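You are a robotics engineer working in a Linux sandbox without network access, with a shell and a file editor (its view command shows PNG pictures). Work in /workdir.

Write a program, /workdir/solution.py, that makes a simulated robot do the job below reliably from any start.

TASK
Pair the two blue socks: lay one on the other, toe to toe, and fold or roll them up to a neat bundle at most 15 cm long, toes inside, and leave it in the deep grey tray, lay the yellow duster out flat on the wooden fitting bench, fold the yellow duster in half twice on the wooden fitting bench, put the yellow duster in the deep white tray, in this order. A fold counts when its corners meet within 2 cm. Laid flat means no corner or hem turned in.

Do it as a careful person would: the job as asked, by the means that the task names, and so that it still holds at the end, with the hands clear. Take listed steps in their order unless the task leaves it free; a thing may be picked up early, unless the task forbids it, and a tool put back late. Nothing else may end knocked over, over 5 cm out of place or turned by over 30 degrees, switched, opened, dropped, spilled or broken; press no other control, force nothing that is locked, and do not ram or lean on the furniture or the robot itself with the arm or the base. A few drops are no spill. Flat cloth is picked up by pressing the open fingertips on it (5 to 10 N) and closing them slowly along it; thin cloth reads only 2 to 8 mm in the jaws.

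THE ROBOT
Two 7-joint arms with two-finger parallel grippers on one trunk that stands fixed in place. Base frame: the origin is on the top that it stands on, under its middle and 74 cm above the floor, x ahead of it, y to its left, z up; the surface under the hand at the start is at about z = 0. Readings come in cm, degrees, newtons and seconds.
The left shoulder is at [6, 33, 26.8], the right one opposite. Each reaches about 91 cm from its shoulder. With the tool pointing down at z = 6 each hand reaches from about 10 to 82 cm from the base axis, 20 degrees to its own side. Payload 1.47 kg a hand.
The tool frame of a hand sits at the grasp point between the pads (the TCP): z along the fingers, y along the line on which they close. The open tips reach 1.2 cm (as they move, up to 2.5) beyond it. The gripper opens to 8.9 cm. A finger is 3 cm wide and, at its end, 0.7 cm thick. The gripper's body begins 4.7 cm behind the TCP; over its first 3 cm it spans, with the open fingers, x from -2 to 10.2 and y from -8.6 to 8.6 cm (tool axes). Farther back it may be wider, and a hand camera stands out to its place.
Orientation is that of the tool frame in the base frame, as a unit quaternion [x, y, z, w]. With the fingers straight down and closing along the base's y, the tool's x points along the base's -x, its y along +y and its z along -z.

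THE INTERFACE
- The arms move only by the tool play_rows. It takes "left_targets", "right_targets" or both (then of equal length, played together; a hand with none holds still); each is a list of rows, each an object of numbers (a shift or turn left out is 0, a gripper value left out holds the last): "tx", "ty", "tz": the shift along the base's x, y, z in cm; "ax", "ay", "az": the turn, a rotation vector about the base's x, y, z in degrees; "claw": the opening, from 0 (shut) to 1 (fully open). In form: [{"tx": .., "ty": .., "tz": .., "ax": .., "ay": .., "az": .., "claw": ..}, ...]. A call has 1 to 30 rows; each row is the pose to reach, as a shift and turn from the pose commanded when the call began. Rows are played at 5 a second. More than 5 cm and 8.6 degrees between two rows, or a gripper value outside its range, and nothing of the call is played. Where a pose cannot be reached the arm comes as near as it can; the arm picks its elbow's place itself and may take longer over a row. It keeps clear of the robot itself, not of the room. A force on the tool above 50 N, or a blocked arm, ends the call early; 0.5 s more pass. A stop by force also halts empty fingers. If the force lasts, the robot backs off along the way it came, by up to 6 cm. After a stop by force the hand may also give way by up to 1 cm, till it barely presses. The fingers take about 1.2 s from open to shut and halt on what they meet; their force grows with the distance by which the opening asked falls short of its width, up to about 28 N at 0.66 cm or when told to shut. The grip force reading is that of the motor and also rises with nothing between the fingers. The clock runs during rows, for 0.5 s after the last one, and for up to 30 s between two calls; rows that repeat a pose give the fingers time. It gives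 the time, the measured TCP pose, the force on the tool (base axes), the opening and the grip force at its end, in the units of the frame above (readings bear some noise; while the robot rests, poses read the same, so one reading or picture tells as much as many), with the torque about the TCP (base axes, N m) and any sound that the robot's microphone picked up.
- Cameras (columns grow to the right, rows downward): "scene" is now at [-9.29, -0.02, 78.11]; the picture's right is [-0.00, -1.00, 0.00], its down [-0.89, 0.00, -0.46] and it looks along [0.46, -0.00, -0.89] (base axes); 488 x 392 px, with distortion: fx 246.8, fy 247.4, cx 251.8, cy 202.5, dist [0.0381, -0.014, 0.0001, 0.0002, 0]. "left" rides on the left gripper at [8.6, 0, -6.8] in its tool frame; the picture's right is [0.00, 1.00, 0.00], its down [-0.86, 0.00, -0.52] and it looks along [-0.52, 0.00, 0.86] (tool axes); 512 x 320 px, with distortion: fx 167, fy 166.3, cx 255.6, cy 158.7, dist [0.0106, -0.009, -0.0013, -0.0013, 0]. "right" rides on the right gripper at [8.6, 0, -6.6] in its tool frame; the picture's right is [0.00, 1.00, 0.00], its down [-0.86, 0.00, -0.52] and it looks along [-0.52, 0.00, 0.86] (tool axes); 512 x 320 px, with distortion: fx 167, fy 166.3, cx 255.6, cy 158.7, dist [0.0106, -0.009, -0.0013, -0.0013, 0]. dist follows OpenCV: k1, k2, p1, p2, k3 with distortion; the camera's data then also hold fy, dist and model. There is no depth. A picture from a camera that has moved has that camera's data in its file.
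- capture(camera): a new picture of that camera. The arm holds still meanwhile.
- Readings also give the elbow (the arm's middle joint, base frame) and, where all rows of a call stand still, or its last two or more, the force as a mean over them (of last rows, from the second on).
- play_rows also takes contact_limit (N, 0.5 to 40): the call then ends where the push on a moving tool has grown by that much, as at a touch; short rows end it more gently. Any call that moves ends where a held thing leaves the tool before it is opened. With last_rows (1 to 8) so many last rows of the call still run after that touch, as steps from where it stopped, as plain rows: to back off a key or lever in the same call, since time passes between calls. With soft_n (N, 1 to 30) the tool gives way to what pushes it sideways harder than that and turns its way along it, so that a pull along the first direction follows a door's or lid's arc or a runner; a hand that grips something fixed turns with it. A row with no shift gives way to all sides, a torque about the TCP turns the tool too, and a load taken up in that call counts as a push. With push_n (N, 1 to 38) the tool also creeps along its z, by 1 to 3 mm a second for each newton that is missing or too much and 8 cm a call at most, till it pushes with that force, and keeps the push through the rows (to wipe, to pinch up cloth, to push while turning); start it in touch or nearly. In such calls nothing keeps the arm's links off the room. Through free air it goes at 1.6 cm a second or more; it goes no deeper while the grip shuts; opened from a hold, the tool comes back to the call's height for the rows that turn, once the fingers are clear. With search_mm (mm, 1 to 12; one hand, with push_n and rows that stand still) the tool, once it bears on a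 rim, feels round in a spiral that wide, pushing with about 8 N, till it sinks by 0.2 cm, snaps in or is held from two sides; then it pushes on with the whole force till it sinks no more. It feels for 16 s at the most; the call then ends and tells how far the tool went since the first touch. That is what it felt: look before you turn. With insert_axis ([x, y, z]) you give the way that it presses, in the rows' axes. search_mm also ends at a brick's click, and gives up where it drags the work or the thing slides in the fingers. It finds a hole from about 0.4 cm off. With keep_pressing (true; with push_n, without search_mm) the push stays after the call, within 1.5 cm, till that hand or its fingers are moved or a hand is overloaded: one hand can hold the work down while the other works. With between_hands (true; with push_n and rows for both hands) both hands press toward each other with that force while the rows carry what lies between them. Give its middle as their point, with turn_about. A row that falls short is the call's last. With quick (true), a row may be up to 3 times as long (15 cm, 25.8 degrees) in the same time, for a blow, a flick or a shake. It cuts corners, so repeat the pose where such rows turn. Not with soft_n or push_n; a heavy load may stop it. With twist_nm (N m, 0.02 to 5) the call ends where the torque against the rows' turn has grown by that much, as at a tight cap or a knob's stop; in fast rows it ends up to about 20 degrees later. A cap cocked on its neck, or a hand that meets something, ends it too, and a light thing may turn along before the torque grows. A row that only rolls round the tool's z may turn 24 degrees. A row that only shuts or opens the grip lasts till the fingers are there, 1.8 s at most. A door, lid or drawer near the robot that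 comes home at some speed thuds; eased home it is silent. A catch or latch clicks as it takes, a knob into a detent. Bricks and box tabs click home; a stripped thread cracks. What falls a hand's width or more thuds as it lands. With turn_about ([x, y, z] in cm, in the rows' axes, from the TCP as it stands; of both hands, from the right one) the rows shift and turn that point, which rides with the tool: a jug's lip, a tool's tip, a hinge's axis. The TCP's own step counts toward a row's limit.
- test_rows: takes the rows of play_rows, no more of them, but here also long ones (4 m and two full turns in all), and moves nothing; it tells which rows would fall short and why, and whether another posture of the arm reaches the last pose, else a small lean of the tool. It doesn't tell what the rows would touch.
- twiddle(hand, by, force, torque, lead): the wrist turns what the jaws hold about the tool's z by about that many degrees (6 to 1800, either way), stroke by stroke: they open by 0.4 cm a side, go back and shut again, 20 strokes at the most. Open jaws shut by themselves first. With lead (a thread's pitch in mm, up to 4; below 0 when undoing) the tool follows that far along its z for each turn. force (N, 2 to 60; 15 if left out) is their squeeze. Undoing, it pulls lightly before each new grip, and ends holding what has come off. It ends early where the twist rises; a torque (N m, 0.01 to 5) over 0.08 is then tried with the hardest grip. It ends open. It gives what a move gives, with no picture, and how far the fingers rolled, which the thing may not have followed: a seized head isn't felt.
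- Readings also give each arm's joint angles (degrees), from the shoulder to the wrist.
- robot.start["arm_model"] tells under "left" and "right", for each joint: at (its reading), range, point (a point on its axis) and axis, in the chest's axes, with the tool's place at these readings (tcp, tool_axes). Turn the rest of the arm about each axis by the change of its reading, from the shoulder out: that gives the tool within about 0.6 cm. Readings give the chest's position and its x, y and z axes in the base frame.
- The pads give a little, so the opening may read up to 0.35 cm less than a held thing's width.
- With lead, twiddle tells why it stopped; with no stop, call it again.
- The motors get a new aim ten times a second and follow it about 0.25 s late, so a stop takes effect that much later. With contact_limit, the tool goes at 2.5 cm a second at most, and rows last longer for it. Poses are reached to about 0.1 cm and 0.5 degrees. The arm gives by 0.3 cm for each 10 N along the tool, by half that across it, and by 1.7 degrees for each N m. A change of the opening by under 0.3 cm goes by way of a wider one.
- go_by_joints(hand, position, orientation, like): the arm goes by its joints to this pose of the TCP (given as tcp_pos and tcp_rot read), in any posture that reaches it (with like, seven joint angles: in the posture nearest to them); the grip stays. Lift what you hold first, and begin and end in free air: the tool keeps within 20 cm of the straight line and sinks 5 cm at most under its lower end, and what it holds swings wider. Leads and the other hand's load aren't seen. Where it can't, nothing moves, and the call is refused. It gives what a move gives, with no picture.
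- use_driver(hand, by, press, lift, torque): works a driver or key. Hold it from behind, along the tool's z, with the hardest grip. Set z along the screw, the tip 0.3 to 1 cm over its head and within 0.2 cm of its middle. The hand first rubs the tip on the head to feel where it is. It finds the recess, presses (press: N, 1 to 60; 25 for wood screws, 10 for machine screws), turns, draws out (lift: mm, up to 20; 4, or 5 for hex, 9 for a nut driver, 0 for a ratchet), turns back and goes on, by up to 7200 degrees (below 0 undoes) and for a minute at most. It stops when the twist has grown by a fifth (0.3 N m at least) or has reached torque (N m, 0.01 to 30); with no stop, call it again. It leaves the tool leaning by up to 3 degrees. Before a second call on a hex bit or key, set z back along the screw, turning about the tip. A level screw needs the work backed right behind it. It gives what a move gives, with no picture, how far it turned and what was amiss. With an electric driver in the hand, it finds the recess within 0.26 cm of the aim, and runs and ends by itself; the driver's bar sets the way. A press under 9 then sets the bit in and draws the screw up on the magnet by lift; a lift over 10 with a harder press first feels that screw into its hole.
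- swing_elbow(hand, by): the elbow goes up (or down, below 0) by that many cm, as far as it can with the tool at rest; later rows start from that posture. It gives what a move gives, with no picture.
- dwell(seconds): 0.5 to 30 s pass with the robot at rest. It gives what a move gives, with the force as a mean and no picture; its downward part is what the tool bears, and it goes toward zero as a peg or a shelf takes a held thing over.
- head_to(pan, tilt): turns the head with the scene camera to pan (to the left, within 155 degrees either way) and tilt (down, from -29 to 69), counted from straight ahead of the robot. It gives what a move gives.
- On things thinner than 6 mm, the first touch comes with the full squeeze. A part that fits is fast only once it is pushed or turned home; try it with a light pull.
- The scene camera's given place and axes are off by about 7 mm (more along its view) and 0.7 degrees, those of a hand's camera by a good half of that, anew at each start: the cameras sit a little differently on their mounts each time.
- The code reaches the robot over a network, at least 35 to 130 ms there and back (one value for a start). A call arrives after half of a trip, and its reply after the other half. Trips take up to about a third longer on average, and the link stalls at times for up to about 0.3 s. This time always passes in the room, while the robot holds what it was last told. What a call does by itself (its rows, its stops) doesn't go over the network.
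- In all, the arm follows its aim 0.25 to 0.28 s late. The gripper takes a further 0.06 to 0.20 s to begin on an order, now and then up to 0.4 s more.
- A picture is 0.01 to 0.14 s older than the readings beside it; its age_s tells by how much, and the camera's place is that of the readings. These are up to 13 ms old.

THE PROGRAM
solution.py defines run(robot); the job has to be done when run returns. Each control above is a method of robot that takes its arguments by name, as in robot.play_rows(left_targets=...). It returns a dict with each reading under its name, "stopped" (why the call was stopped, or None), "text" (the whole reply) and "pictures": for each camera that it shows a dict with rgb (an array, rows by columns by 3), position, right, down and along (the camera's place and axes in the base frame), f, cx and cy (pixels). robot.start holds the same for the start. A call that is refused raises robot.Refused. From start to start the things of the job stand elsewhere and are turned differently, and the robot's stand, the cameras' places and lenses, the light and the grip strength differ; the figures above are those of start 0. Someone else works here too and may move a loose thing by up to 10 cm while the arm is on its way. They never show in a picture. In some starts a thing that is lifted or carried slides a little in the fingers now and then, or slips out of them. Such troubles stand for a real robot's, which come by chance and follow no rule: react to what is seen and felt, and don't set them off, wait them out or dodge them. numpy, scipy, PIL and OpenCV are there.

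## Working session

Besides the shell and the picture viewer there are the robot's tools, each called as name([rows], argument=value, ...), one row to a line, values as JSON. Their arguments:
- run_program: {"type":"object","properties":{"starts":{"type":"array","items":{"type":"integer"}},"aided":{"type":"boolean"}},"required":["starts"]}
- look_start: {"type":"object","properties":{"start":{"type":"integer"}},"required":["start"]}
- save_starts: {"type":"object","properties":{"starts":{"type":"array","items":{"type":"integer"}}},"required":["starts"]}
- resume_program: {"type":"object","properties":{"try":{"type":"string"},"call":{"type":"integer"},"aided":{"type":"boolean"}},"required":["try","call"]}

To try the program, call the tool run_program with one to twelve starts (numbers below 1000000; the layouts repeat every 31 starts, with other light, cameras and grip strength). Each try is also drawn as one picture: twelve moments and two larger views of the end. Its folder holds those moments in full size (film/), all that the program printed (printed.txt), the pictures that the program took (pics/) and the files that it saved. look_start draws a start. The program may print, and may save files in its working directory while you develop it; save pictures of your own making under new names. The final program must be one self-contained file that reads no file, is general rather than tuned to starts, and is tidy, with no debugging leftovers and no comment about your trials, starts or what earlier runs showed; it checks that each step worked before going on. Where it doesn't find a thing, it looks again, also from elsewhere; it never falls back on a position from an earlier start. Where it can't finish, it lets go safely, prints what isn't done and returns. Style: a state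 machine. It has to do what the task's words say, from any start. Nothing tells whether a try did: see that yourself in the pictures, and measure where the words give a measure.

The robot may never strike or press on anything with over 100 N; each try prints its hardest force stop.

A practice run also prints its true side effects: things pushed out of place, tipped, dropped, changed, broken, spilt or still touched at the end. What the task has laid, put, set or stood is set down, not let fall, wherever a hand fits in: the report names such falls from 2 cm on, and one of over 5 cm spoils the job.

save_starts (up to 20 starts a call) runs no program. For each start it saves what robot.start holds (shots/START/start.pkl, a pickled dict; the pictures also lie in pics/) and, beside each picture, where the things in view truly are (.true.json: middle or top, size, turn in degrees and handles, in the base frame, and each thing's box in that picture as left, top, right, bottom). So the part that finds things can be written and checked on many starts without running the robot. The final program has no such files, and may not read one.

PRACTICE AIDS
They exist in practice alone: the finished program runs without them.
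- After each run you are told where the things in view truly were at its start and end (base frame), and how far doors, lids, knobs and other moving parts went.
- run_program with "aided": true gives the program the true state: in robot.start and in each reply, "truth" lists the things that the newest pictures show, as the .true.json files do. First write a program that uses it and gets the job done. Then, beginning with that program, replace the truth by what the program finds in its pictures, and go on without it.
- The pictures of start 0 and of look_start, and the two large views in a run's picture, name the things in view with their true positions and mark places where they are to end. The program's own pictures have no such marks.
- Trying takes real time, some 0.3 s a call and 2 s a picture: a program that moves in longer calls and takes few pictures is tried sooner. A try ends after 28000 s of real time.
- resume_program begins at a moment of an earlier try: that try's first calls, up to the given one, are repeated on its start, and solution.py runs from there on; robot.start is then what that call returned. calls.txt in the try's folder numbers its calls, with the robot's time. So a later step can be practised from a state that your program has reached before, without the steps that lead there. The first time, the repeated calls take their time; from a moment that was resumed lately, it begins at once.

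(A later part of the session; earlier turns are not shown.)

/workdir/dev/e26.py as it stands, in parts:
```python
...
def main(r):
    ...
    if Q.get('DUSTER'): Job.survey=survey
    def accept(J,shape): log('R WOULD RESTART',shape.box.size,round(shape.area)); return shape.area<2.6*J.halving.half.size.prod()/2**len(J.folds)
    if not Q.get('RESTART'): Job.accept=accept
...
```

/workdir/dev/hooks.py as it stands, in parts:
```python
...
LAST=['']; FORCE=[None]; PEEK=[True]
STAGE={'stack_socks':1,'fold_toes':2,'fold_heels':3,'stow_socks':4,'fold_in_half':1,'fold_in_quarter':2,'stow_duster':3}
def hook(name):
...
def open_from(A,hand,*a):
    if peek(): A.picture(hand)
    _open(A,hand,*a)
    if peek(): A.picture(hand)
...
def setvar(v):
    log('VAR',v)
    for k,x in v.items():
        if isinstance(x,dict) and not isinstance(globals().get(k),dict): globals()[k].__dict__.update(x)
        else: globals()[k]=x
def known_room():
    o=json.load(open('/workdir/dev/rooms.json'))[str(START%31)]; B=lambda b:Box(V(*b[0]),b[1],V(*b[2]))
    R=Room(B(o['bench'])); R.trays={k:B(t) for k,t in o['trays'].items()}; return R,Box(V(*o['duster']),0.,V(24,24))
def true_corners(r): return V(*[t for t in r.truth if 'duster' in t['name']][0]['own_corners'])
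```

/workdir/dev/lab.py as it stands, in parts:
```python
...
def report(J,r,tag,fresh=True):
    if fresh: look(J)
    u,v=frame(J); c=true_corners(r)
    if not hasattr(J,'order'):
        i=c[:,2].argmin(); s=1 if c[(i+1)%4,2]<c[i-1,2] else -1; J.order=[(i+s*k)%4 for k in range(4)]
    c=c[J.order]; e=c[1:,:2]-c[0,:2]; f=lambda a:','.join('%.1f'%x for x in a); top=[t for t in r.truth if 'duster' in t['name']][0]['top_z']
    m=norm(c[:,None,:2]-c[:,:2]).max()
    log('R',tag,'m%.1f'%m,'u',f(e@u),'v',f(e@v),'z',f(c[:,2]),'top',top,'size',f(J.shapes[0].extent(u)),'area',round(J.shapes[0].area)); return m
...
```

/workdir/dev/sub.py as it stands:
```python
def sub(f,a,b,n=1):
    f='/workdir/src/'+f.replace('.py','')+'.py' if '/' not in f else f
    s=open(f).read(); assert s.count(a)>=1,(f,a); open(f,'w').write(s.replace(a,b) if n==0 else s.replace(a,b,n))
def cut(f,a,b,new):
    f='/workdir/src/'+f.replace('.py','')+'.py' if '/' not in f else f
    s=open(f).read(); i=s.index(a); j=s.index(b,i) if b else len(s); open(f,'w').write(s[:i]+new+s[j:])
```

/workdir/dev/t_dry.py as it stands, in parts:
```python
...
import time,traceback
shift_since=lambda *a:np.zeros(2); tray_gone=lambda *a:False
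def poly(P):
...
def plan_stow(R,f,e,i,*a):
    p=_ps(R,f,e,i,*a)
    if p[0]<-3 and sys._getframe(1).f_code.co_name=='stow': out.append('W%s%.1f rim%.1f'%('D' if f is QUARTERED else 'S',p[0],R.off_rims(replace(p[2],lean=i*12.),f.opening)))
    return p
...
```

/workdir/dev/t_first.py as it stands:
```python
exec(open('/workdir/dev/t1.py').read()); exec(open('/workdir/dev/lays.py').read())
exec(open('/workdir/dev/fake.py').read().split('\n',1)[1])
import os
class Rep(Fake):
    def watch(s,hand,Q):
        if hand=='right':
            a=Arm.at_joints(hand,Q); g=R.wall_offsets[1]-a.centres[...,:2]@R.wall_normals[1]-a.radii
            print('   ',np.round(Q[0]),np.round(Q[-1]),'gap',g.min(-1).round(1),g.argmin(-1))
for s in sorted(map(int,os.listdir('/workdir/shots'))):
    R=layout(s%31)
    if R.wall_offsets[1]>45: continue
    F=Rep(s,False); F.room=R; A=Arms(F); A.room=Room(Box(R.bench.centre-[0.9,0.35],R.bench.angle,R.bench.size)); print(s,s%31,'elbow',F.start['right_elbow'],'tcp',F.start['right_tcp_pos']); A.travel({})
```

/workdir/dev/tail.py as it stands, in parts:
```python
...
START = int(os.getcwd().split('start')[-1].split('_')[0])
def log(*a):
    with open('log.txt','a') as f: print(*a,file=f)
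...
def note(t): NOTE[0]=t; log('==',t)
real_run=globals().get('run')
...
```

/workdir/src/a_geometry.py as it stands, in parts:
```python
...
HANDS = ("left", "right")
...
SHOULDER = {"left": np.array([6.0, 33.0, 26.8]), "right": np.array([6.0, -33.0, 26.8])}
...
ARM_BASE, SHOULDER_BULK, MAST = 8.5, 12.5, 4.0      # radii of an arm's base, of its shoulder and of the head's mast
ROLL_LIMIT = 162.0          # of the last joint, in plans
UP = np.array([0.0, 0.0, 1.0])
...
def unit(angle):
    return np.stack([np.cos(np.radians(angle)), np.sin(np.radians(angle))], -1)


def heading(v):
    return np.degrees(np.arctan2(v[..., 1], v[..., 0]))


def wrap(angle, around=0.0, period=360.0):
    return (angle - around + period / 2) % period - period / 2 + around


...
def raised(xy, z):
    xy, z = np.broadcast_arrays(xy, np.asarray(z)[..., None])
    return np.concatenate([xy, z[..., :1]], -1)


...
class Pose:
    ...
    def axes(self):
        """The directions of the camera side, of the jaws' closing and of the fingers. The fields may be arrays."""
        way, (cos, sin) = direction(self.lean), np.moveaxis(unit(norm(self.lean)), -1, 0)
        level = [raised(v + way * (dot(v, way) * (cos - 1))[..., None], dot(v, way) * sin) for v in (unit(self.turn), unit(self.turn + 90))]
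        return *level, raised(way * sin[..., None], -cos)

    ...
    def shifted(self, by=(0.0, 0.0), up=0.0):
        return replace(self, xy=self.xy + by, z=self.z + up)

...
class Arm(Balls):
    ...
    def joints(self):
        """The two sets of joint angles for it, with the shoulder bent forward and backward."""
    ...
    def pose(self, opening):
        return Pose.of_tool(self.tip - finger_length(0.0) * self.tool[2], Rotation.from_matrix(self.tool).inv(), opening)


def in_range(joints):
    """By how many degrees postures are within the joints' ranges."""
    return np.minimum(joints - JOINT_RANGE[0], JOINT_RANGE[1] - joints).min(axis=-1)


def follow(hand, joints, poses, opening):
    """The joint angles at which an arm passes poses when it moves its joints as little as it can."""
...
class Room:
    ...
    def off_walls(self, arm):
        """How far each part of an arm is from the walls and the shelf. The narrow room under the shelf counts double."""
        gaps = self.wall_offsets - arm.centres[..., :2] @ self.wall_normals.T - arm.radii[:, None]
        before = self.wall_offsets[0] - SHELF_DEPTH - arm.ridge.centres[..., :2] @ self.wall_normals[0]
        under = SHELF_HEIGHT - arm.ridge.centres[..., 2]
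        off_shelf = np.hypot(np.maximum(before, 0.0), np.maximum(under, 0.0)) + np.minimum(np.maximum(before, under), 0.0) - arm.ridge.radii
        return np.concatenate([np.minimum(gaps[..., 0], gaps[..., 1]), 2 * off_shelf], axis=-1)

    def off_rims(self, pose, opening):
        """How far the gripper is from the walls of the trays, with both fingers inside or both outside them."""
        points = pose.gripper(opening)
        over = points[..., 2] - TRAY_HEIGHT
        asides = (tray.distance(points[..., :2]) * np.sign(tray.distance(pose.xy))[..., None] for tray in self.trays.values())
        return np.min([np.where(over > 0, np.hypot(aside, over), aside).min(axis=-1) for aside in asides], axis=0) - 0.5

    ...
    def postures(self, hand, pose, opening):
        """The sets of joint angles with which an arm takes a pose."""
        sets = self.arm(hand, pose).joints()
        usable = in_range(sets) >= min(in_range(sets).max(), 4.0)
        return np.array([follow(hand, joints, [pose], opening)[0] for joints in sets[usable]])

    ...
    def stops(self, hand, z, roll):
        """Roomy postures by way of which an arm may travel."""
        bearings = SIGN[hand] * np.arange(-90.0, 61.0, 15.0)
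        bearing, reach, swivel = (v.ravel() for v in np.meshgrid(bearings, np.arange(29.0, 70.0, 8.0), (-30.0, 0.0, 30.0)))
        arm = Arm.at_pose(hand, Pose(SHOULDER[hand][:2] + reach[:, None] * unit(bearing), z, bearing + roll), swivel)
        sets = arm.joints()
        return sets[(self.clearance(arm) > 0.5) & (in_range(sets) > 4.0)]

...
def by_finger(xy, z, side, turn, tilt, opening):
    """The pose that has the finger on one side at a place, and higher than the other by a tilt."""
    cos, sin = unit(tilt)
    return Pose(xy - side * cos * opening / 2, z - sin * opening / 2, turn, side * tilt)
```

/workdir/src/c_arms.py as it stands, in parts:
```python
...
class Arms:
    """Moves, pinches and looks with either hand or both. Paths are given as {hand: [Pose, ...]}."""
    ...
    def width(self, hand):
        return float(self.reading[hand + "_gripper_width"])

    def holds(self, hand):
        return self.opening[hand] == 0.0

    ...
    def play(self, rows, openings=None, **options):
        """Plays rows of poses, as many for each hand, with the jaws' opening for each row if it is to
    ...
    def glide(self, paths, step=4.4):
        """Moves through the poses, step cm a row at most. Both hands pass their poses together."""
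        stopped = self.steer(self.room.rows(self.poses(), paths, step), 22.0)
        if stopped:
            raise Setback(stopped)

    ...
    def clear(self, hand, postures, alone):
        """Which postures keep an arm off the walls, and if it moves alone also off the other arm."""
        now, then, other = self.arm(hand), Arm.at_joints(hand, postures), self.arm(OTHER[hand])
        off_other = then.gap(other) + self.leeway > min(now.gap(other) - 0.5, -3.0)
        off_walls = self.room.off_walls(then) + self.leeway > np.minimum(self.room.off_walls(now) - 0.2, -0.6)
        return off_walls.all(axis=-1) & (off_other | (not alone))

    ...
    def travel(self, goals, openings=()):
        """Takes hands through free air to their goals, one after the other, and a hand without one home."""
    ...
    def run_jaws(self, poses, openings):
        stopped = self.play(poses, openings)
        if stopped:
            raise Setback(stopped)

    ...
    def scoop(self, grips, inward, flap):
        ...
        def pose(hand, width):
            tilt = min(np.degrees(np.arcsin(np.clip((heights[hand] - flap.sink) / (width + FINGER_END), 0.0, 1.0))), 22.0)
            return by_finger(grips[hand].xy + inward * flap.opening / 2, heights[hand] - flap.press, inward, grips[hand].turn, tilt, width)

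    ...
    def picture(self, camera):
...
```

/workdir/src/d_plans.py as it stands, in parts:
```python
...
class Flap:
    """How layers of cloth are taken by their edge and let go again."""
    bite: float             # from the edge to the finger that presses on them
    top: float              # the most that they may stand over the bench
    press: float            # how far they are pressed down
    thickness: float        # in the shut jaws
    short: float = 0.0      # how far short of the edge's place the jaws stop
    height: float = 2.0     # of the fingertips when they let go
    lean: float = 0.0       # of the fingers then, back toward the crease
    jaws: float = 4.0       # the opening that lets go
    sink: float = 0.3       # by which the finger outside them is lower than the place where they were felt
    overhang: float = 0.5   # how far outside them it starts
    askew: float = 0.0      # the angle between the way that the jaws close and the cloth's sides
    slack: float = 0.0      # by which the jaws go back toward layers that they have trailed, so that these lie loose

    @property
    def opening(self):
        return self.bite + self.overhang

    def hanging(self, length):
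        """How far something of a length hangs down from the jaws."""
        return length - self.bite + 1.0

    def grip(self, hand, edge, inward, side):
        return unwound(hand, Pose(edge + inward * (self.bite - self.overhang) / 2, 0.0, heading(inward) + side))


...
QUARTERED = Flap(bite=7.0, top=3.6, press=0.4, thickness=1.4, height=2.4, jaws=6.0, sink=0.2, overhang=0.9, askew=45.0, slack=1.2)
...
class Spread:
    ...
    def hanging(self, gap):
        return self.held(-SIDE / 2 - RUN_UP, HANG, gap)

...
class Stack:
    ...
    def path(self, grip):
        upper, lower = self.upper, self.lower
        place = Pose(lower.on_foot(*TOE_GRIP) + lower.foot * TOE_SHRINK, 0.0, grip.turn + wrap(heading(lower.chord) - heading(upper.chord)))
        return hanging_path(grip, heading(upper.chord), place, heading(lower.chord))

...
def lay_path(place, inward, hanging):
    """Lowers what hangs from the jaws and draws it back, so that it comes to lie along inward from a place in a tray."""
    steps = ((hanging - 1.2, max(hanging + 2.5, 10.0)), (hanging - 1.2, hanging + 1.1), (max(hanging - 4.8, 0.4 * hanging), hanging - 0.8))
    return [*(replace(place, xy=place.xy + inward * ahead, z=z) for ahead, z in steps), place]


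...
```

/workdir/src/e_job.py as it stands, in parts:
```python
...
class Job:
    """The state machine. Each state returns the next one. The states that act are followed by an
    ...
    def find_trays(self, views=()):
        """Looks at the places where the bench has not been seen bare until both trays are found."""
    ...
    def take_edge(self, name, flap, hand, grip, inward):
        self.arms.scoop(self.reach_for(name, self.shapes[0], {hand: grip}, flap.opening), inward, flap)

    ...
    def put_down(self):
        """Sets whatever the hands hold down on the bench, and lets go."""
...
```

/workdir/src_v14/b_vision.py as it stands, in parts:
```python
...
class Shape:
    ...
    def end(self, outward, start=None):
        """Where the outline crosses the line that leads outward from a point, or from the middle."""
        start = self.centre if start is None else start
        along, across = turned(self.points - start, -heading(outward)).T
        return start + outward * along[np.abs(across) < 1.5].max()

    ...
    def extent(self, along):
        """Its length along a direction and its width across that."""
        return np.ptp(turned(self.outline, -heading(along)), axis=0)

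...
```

View /workdir/view/a.png

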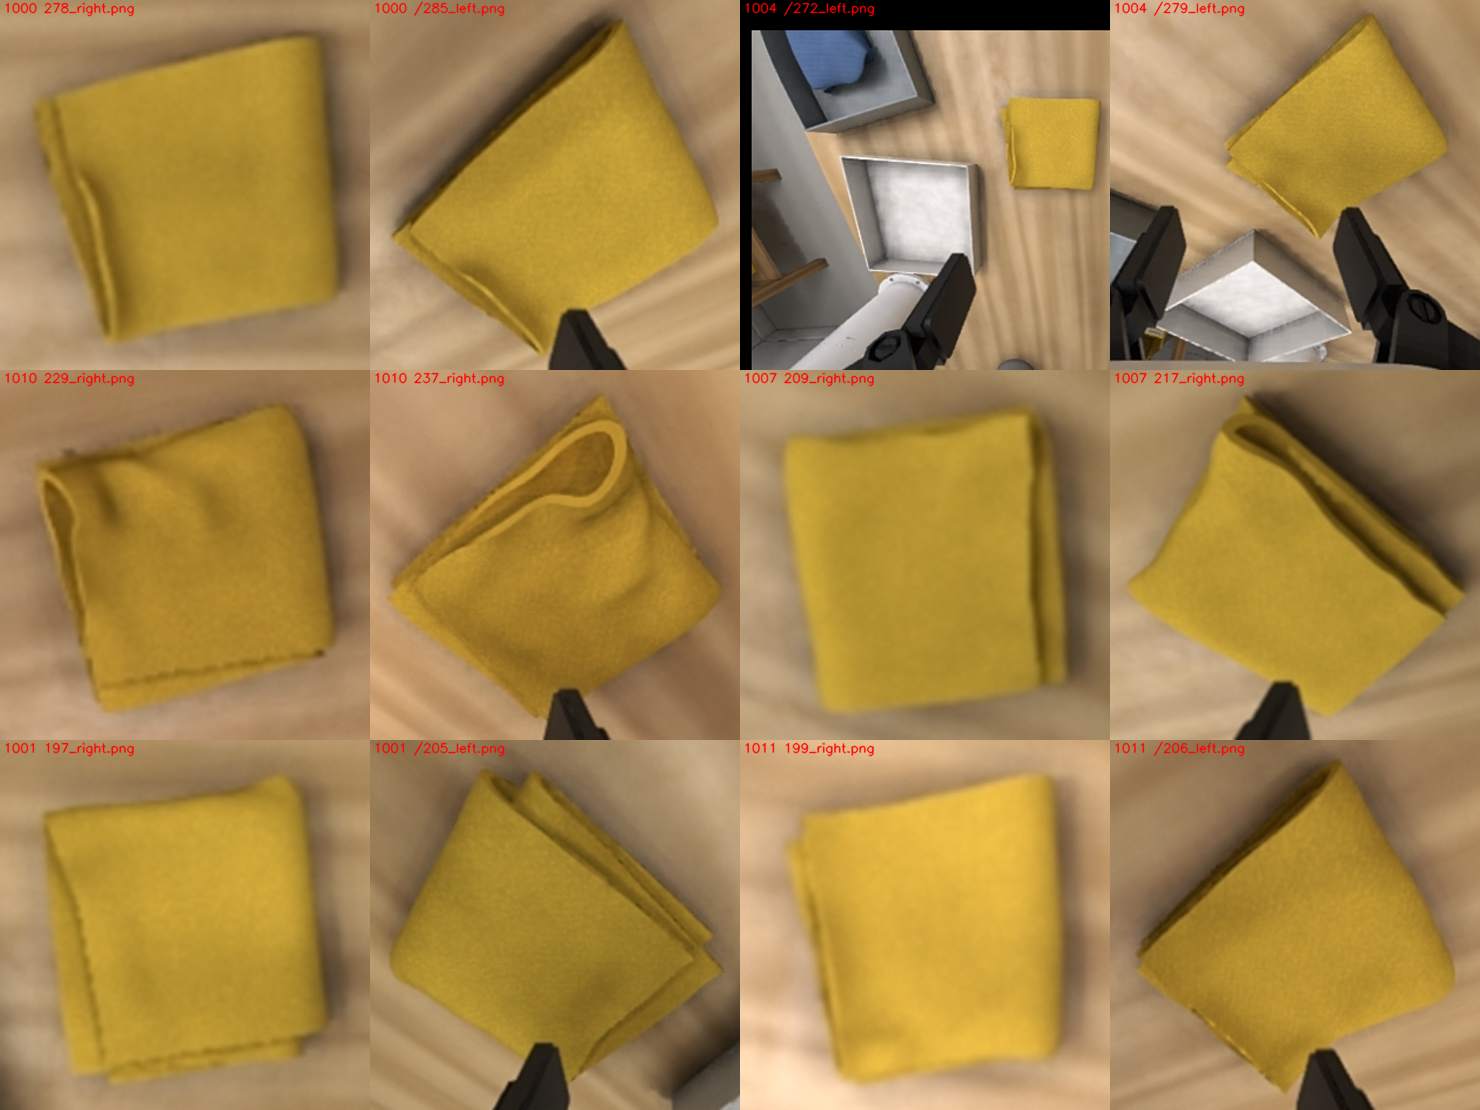

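```bash
cd /workdir; python - <<'EOF'
exec(open('/workdir/dev/sub.py').read())
sub('a_geometry','''ROLL_LIMIT =''','''HOUSING_ANGLE = 31.0        # by which the housing on one side of a shoulder has to point away from a wall beside it
ROLL_LIMIT =''')
sub('a_geometry','''    def off_rims(self, pose, opening):''','''    def off_housing(self, hand, joints):
        """By how many degrees postures keep the shoulder's housing from turning against a wall."""
        near = self.wall_offsets - self.wall_normals @ SHOULDER[hand][:2] < SHOULDER_BULK + 2.0
        return np.where(near, np.abs(wrap(joints[..., :1] + 90.0 - heading(self.wall_normals))) - HOUSING_ANGLE, np.inf).min(axis=-1)

    def off_rims(self, pose, opening):''')
sub('a_geometry','''        usable = in_range(sets) >= min(in_range(sets).max(), 4.0)
        return np.array([follow(hand, joints, [pose], opening)[0] for joints in sets[usable]])''','''        play = np.minimum(in_range(sets), self.off_housing(hand, sets))
        return np.array([follow(hand, joints, [pose], opening)[0] for joints in sets[play >= min(play.max(), 4.0)]])''')
sub('a_geometry','(in_range(sets) > 4.0)]','(np.minimum(in_range(sets), self.off_housing(hand, sets)) > 4.0)]')
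sub('c_arms','''        return off_walls.all(axis=-1) & (off_other | (not alone))''','''        off_housing = self.room.off_housing(hand, postures) > min(self.room.off_housing(hand, self.joints(hand)) - 1.0, -3.0)
        return off_walls.all(axis=-1) & off_housing & (off_other | (not alone))''')
sub('c_arms','0.0, 1.0))), 22.0)','0.0, 1.0))), flap.tilt)')
sub('d_plans','''    askew: float''','''    tilt: float = 22.0      # the most that the jaws tilt to keep that finger down
    askew: float''')
EOF
python dev/t_first.py 2>&1 | grep -A4 "^44 \|^1005 \|^13 \|^75 " | cut -c1-150
cat > dev/e28.py <<'EOF'
CAP=420; PEEK[0]=False
VS=[(7.0,22,1.2,0),(7.9,22,1.0,0),(7.9,35,1.0,0),(7.9,35,0.3,20)]
def set_order(J,c):
    u=J.folds[1]; s=(c[:,:2]-c[:,:2].mean(0))@u>0; to,fr=[sorted([i for i in range(4) if s[i]==k],key=lambda i:c[i,2]) for k in(True,False)]
    J.order=[to[0],to[1],fr[1],fr[0]]
def hang(J,r,hand):
    A=J.arms; A.picture(hand); c=true_corners(r)[J.order]; p=A.pose(hand); ax=p.axes()
    d=c-raised(p.xy,p.z); log('HANG',hand,'w%.2f'%A.width(hand),'depth',(-d@ax[2]).round(1),'aside',(d@ax[0]).round(1))
def cycle(J,r,k):
    A=J.arms; flap=QUARTERED; flap.bite,flap.tilt,flap.slack,lean=VS[k]; note('cycle'); sh=J.shapes[0]
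    inward=-unit(wrap(sh.box.angle+45.0,heading(sum(J.folds)),90.0)); size=sh.extent(inward); hanging=flap.hanging(size[0]); edge=sh.end(-inward)
    _,hand,grip,side=plan_stow(J.room,flap,edge,inward,{(h,s):0. for h in HANDS for s in(-90,90)})
    J.take_edge('duster',flap,hand,grip,inward)
    upright=replace(A.pose(hand),lean=np.zeros(2)); lifted=replace(upright.shifted(inward*0.7*(hanging-3.0)),z=hanging+3.5)
    A.glide({hand:[upright.shifted(inward*0.3,2.0),lifted,replace(lifted,z=hanging+6)]},1.5); hang(J,r,hand)
    place=replace(upright,xy=edge+inward*(flap.bite-0.7),z=flap.height-0.4); path=lay_path(place,inward,hanging); path[-1]=place=replace(place,lean=inward*lean)
    A.glide({hand:path},1.2); A.glide({hand:[place.shifted(inward*flap.slack)]},0.5)
    if lean:
        p=A.pose(hand); now=A.width(hand); ws=[*np.linspace(now,flap.jaws,10),flap.jaws]
        A.run_jaws({hand:[by_finger(p.xy+inward*now/2,p.z+0.25,inward,p.turn,min(lean,np.degrees(np.arcsin(min(1.1/(w+0.7),1)))),w) for w in ws]},ws)
    else: A.open_from(hand,inward,flap.jaws)
    A.glide({hand:[A.pose(hand).shifted(up=up) for up in(4.0,10.0)]},2.0)
    keep=J.folds; report(J,r,f'V{k}')
def main(r):
    C1=[None]; setvar({})
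    def survey(J):
        R,b=known_room(); J.room=J.arms.room=R; J.places['duster']=b; J.arms.travel({})
        if len(R.trays)<2: J.find_trays()
        J.find_tray=lambda n:R.trays[n]
        return J.inspect_duster
    Job.survey=survey
    def accept(J,shape): log('R WOULD RESTART',shape.box.size,round(shape.area)); return shape.area<2.6*J.halving.half.size.prod()/2**len(J.folds)
    Job.accept=accept
    _gone=tray_gone; JJ=[None]
    _hold=Arms.check_hold
    def force(J,nxt):
        if nxt==J.fold_in_quarter: C1[0]=true_corners(r)
        if len(J.folds)==2 and LAST[0] in('fold_in_quarter','stow_duster'):
            keep=J.folds
            if LAST[0]=='fold_in_quarter': set_order(J,C1[0])
            report(J,r,LAST[0][:4]+' '+('S' if 2*J.halving.half.size[1]>J.halving.half.size[0] else 'L'),False); J.folds=keep
            if LAST[0]=='fold_in_quarter' and nxt==J.stow_duster:
                for n in range(4):
                    if r.t>290: break
                    try: cycle(J,r,(START+n)%4)
                    except Setback as e: log('SETBACK in cycle',e); J.put_down(); report(J,r,'after'); break
                QUARTERED.bite,QUARTERED.tilt,QUARTERED.slack,_=VS[2]
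                def gone(v,t):
                    c=true_corners(r)[J.order]; h=[h for h in HANDS if J.arms.holds(h)][0]; p=J.arms.pose(h); ax=p.axes(); d=c-raised(p.xy,p.z)
                    log('HANG',h,'w%.2f'%J.arms.width(h),'depth',(-d@ax[2]).round(1),'aside',(d@ax[0]).round(1),'lean',p.lean.round()); return False
                globals()['tray_gone']=gone
            elif LAST[0]=='stow_duster': return None
        return None if r.t>CAP else nxt
    FORCE[0]=force; real_run(r)
EOF
dev/build.sh dev/tail.py dev/hooks.py dev/lab.py dev/e28.py; python dev/t_dry.py 13 2>&1 | tail -2 | cut -c1-300
```

```text
13 13 elbow [13.62, -21.35, 53.11] tcp [54.94, -33.01, 29.87]
    [-102.  -26.   87.  102.   27.   81.  160.] [-30. -39.  45. 159.  31.  56.  46.] gap [1.5 2.7 3.9 4.3 4.  3.7 3.4 3.1 3.  2.9 3.  3.2 3.5 4.  4.6]
    [-30. -39.  45. 159.  31.  56.  46.] [-38. -34.  40. 160.  28.  51. -21.] gap [4.6 4.5 4.4 4.3 4.3 4.3 4.3 4.3 4.3 3.9 3.4 3.  2.5 2.  1.5] [8 8 8
16 16 elbow [11.29, -26.83, 55.6] tcp [38.7, 5.89, 27.91]
    [  46.    6.    4.  102.   -0.   73. -130.] [100.  33. -63. 109.  34.  59. -98.] gap [1.8 2.3 2.8 3.3 3.9 4.5 5.  5.6 6.2 6.7 7.3 7.8 8.2 8.6 9. ]
--
44 13 elbow [13.54, -30.06, 55.71] tcp [54.96, -32.99, 21.65]
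    [ 53.   7. -55. 114.   7.  62. 175.] [ 95.  42. -47.  87.  32.  66.  59.] gap [-2.4 -0.9  0.7  2.3  4.   5.5  6.2  6.9  7.5  8.2  8.8  9.4 10.  10
    [ 95.  42. -47.  87.  32.  66.  59.] [ 142.   34. -140.  160.   28.   51.  -21.] gap [11.  10.8 10.6 10.3 10.   9.7  9.4  9.   8.6  8.2  7.8  7.4 
47 16 elbow [15.29, -25.71, 54.46] tcp [46.13, 3.96, 27.37]
    [  36.   13.    7.   93.   -2.   74. -136.] [ 80.  42. -47.  87.  32.  66. -97.] gap [ 2.8  3.3  3.8  4.4  5.   5.6  6.2  6.8  7.4  8.   8.6  9.2 
--
75 13 elbow [2.84, -20.69, 53.66] tcp [43.38, -32.98, 26.26]
    [-57. -31.  47. 130.  23.  74. 159.] [-25. -30.  68. 144.  34.  54.  44.] gap [1.5 3.5 5.3 6.7 6.6 6.4 6.1 5.9 5.7 5.4 5.1 4.9 4.6 4.3 4. ] [10  6
    [-25. -30.  68. 144.  34.  54.  44.] [-38. -34.  40. 160.  28.  51. -21.] gap [4.  4.2 4.3 4.5 4.6 4.7 4.9 5.  5.2 5.3 5.4 5.6 4.5 3.1 1.5] [0 0 0
78 16 elbow [13.59, -27.5, 54.88] tcp [46.26, 0.03, 32.86]
    [  28.    9.   12.   90.   -2.   81. -139.] [ 80.  42. -47.  87.  32.  66. -98.] gap [ 1.8  2.3  2.8  3.4  4.   4.6  5.3  6.   6.8  7.5  8.2  8.9 
--
1005 13 elbow [13.62, -29.98, 55.46] tcp [54.97, -33.0, 21.64]
    [ 56.   8. -58. 114.   8.  62. 174.] [ 95.  42. -47.  87.  32.  66.  58.] gap [-2.  -0.5  1.1  2.7  4.4  5.7  6.4  7.   7.6  8.3  8.9  9.4 10.  10
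    [ 95.  42. -47.  87.  32.  66.  58.] [ 142.   34. -140.  160.   28.   51.  -21.] gap [11.  10.8 10.6 10.3 10.   9.7  9.4  9.   8.6  8.2  7.8  7.4 
1008 16 elbow [10.9, -27.85, 55.68] tcp [38.91, 4.29, 34.37]
    [  44.    4.    4.   94.   -0.   83. -131.] [ 95.  42. -47.  87.  32.  66. -94.] gap [ 1.4  2.   2.6  3.3  4.   4.8  5.5  6.3  7.1  7.8  8.5  9.2 
2325 solution.py
13 0 cpu29 sw81 el0 H-0.1 | H-0.2 | H-0.1 | H-0.1 | H-0.2 | H-0.1 | H-0.1 | H-0.2 | H-0.2 | H-0.1 | H-0.1 | H-0.2 | H-0.1 | H-0.1 | H-0.1 | H-0.0 | H-0.1 | H-0.0 | H-0.0 | H-0.1 | H-0.0 | H-0.2 | H-0.1 | H-0.1 | H-0.0 | H-0.0 | H-0.1 | PD-1.9 l10 | H-0.1 | PD-1.9 l10
```

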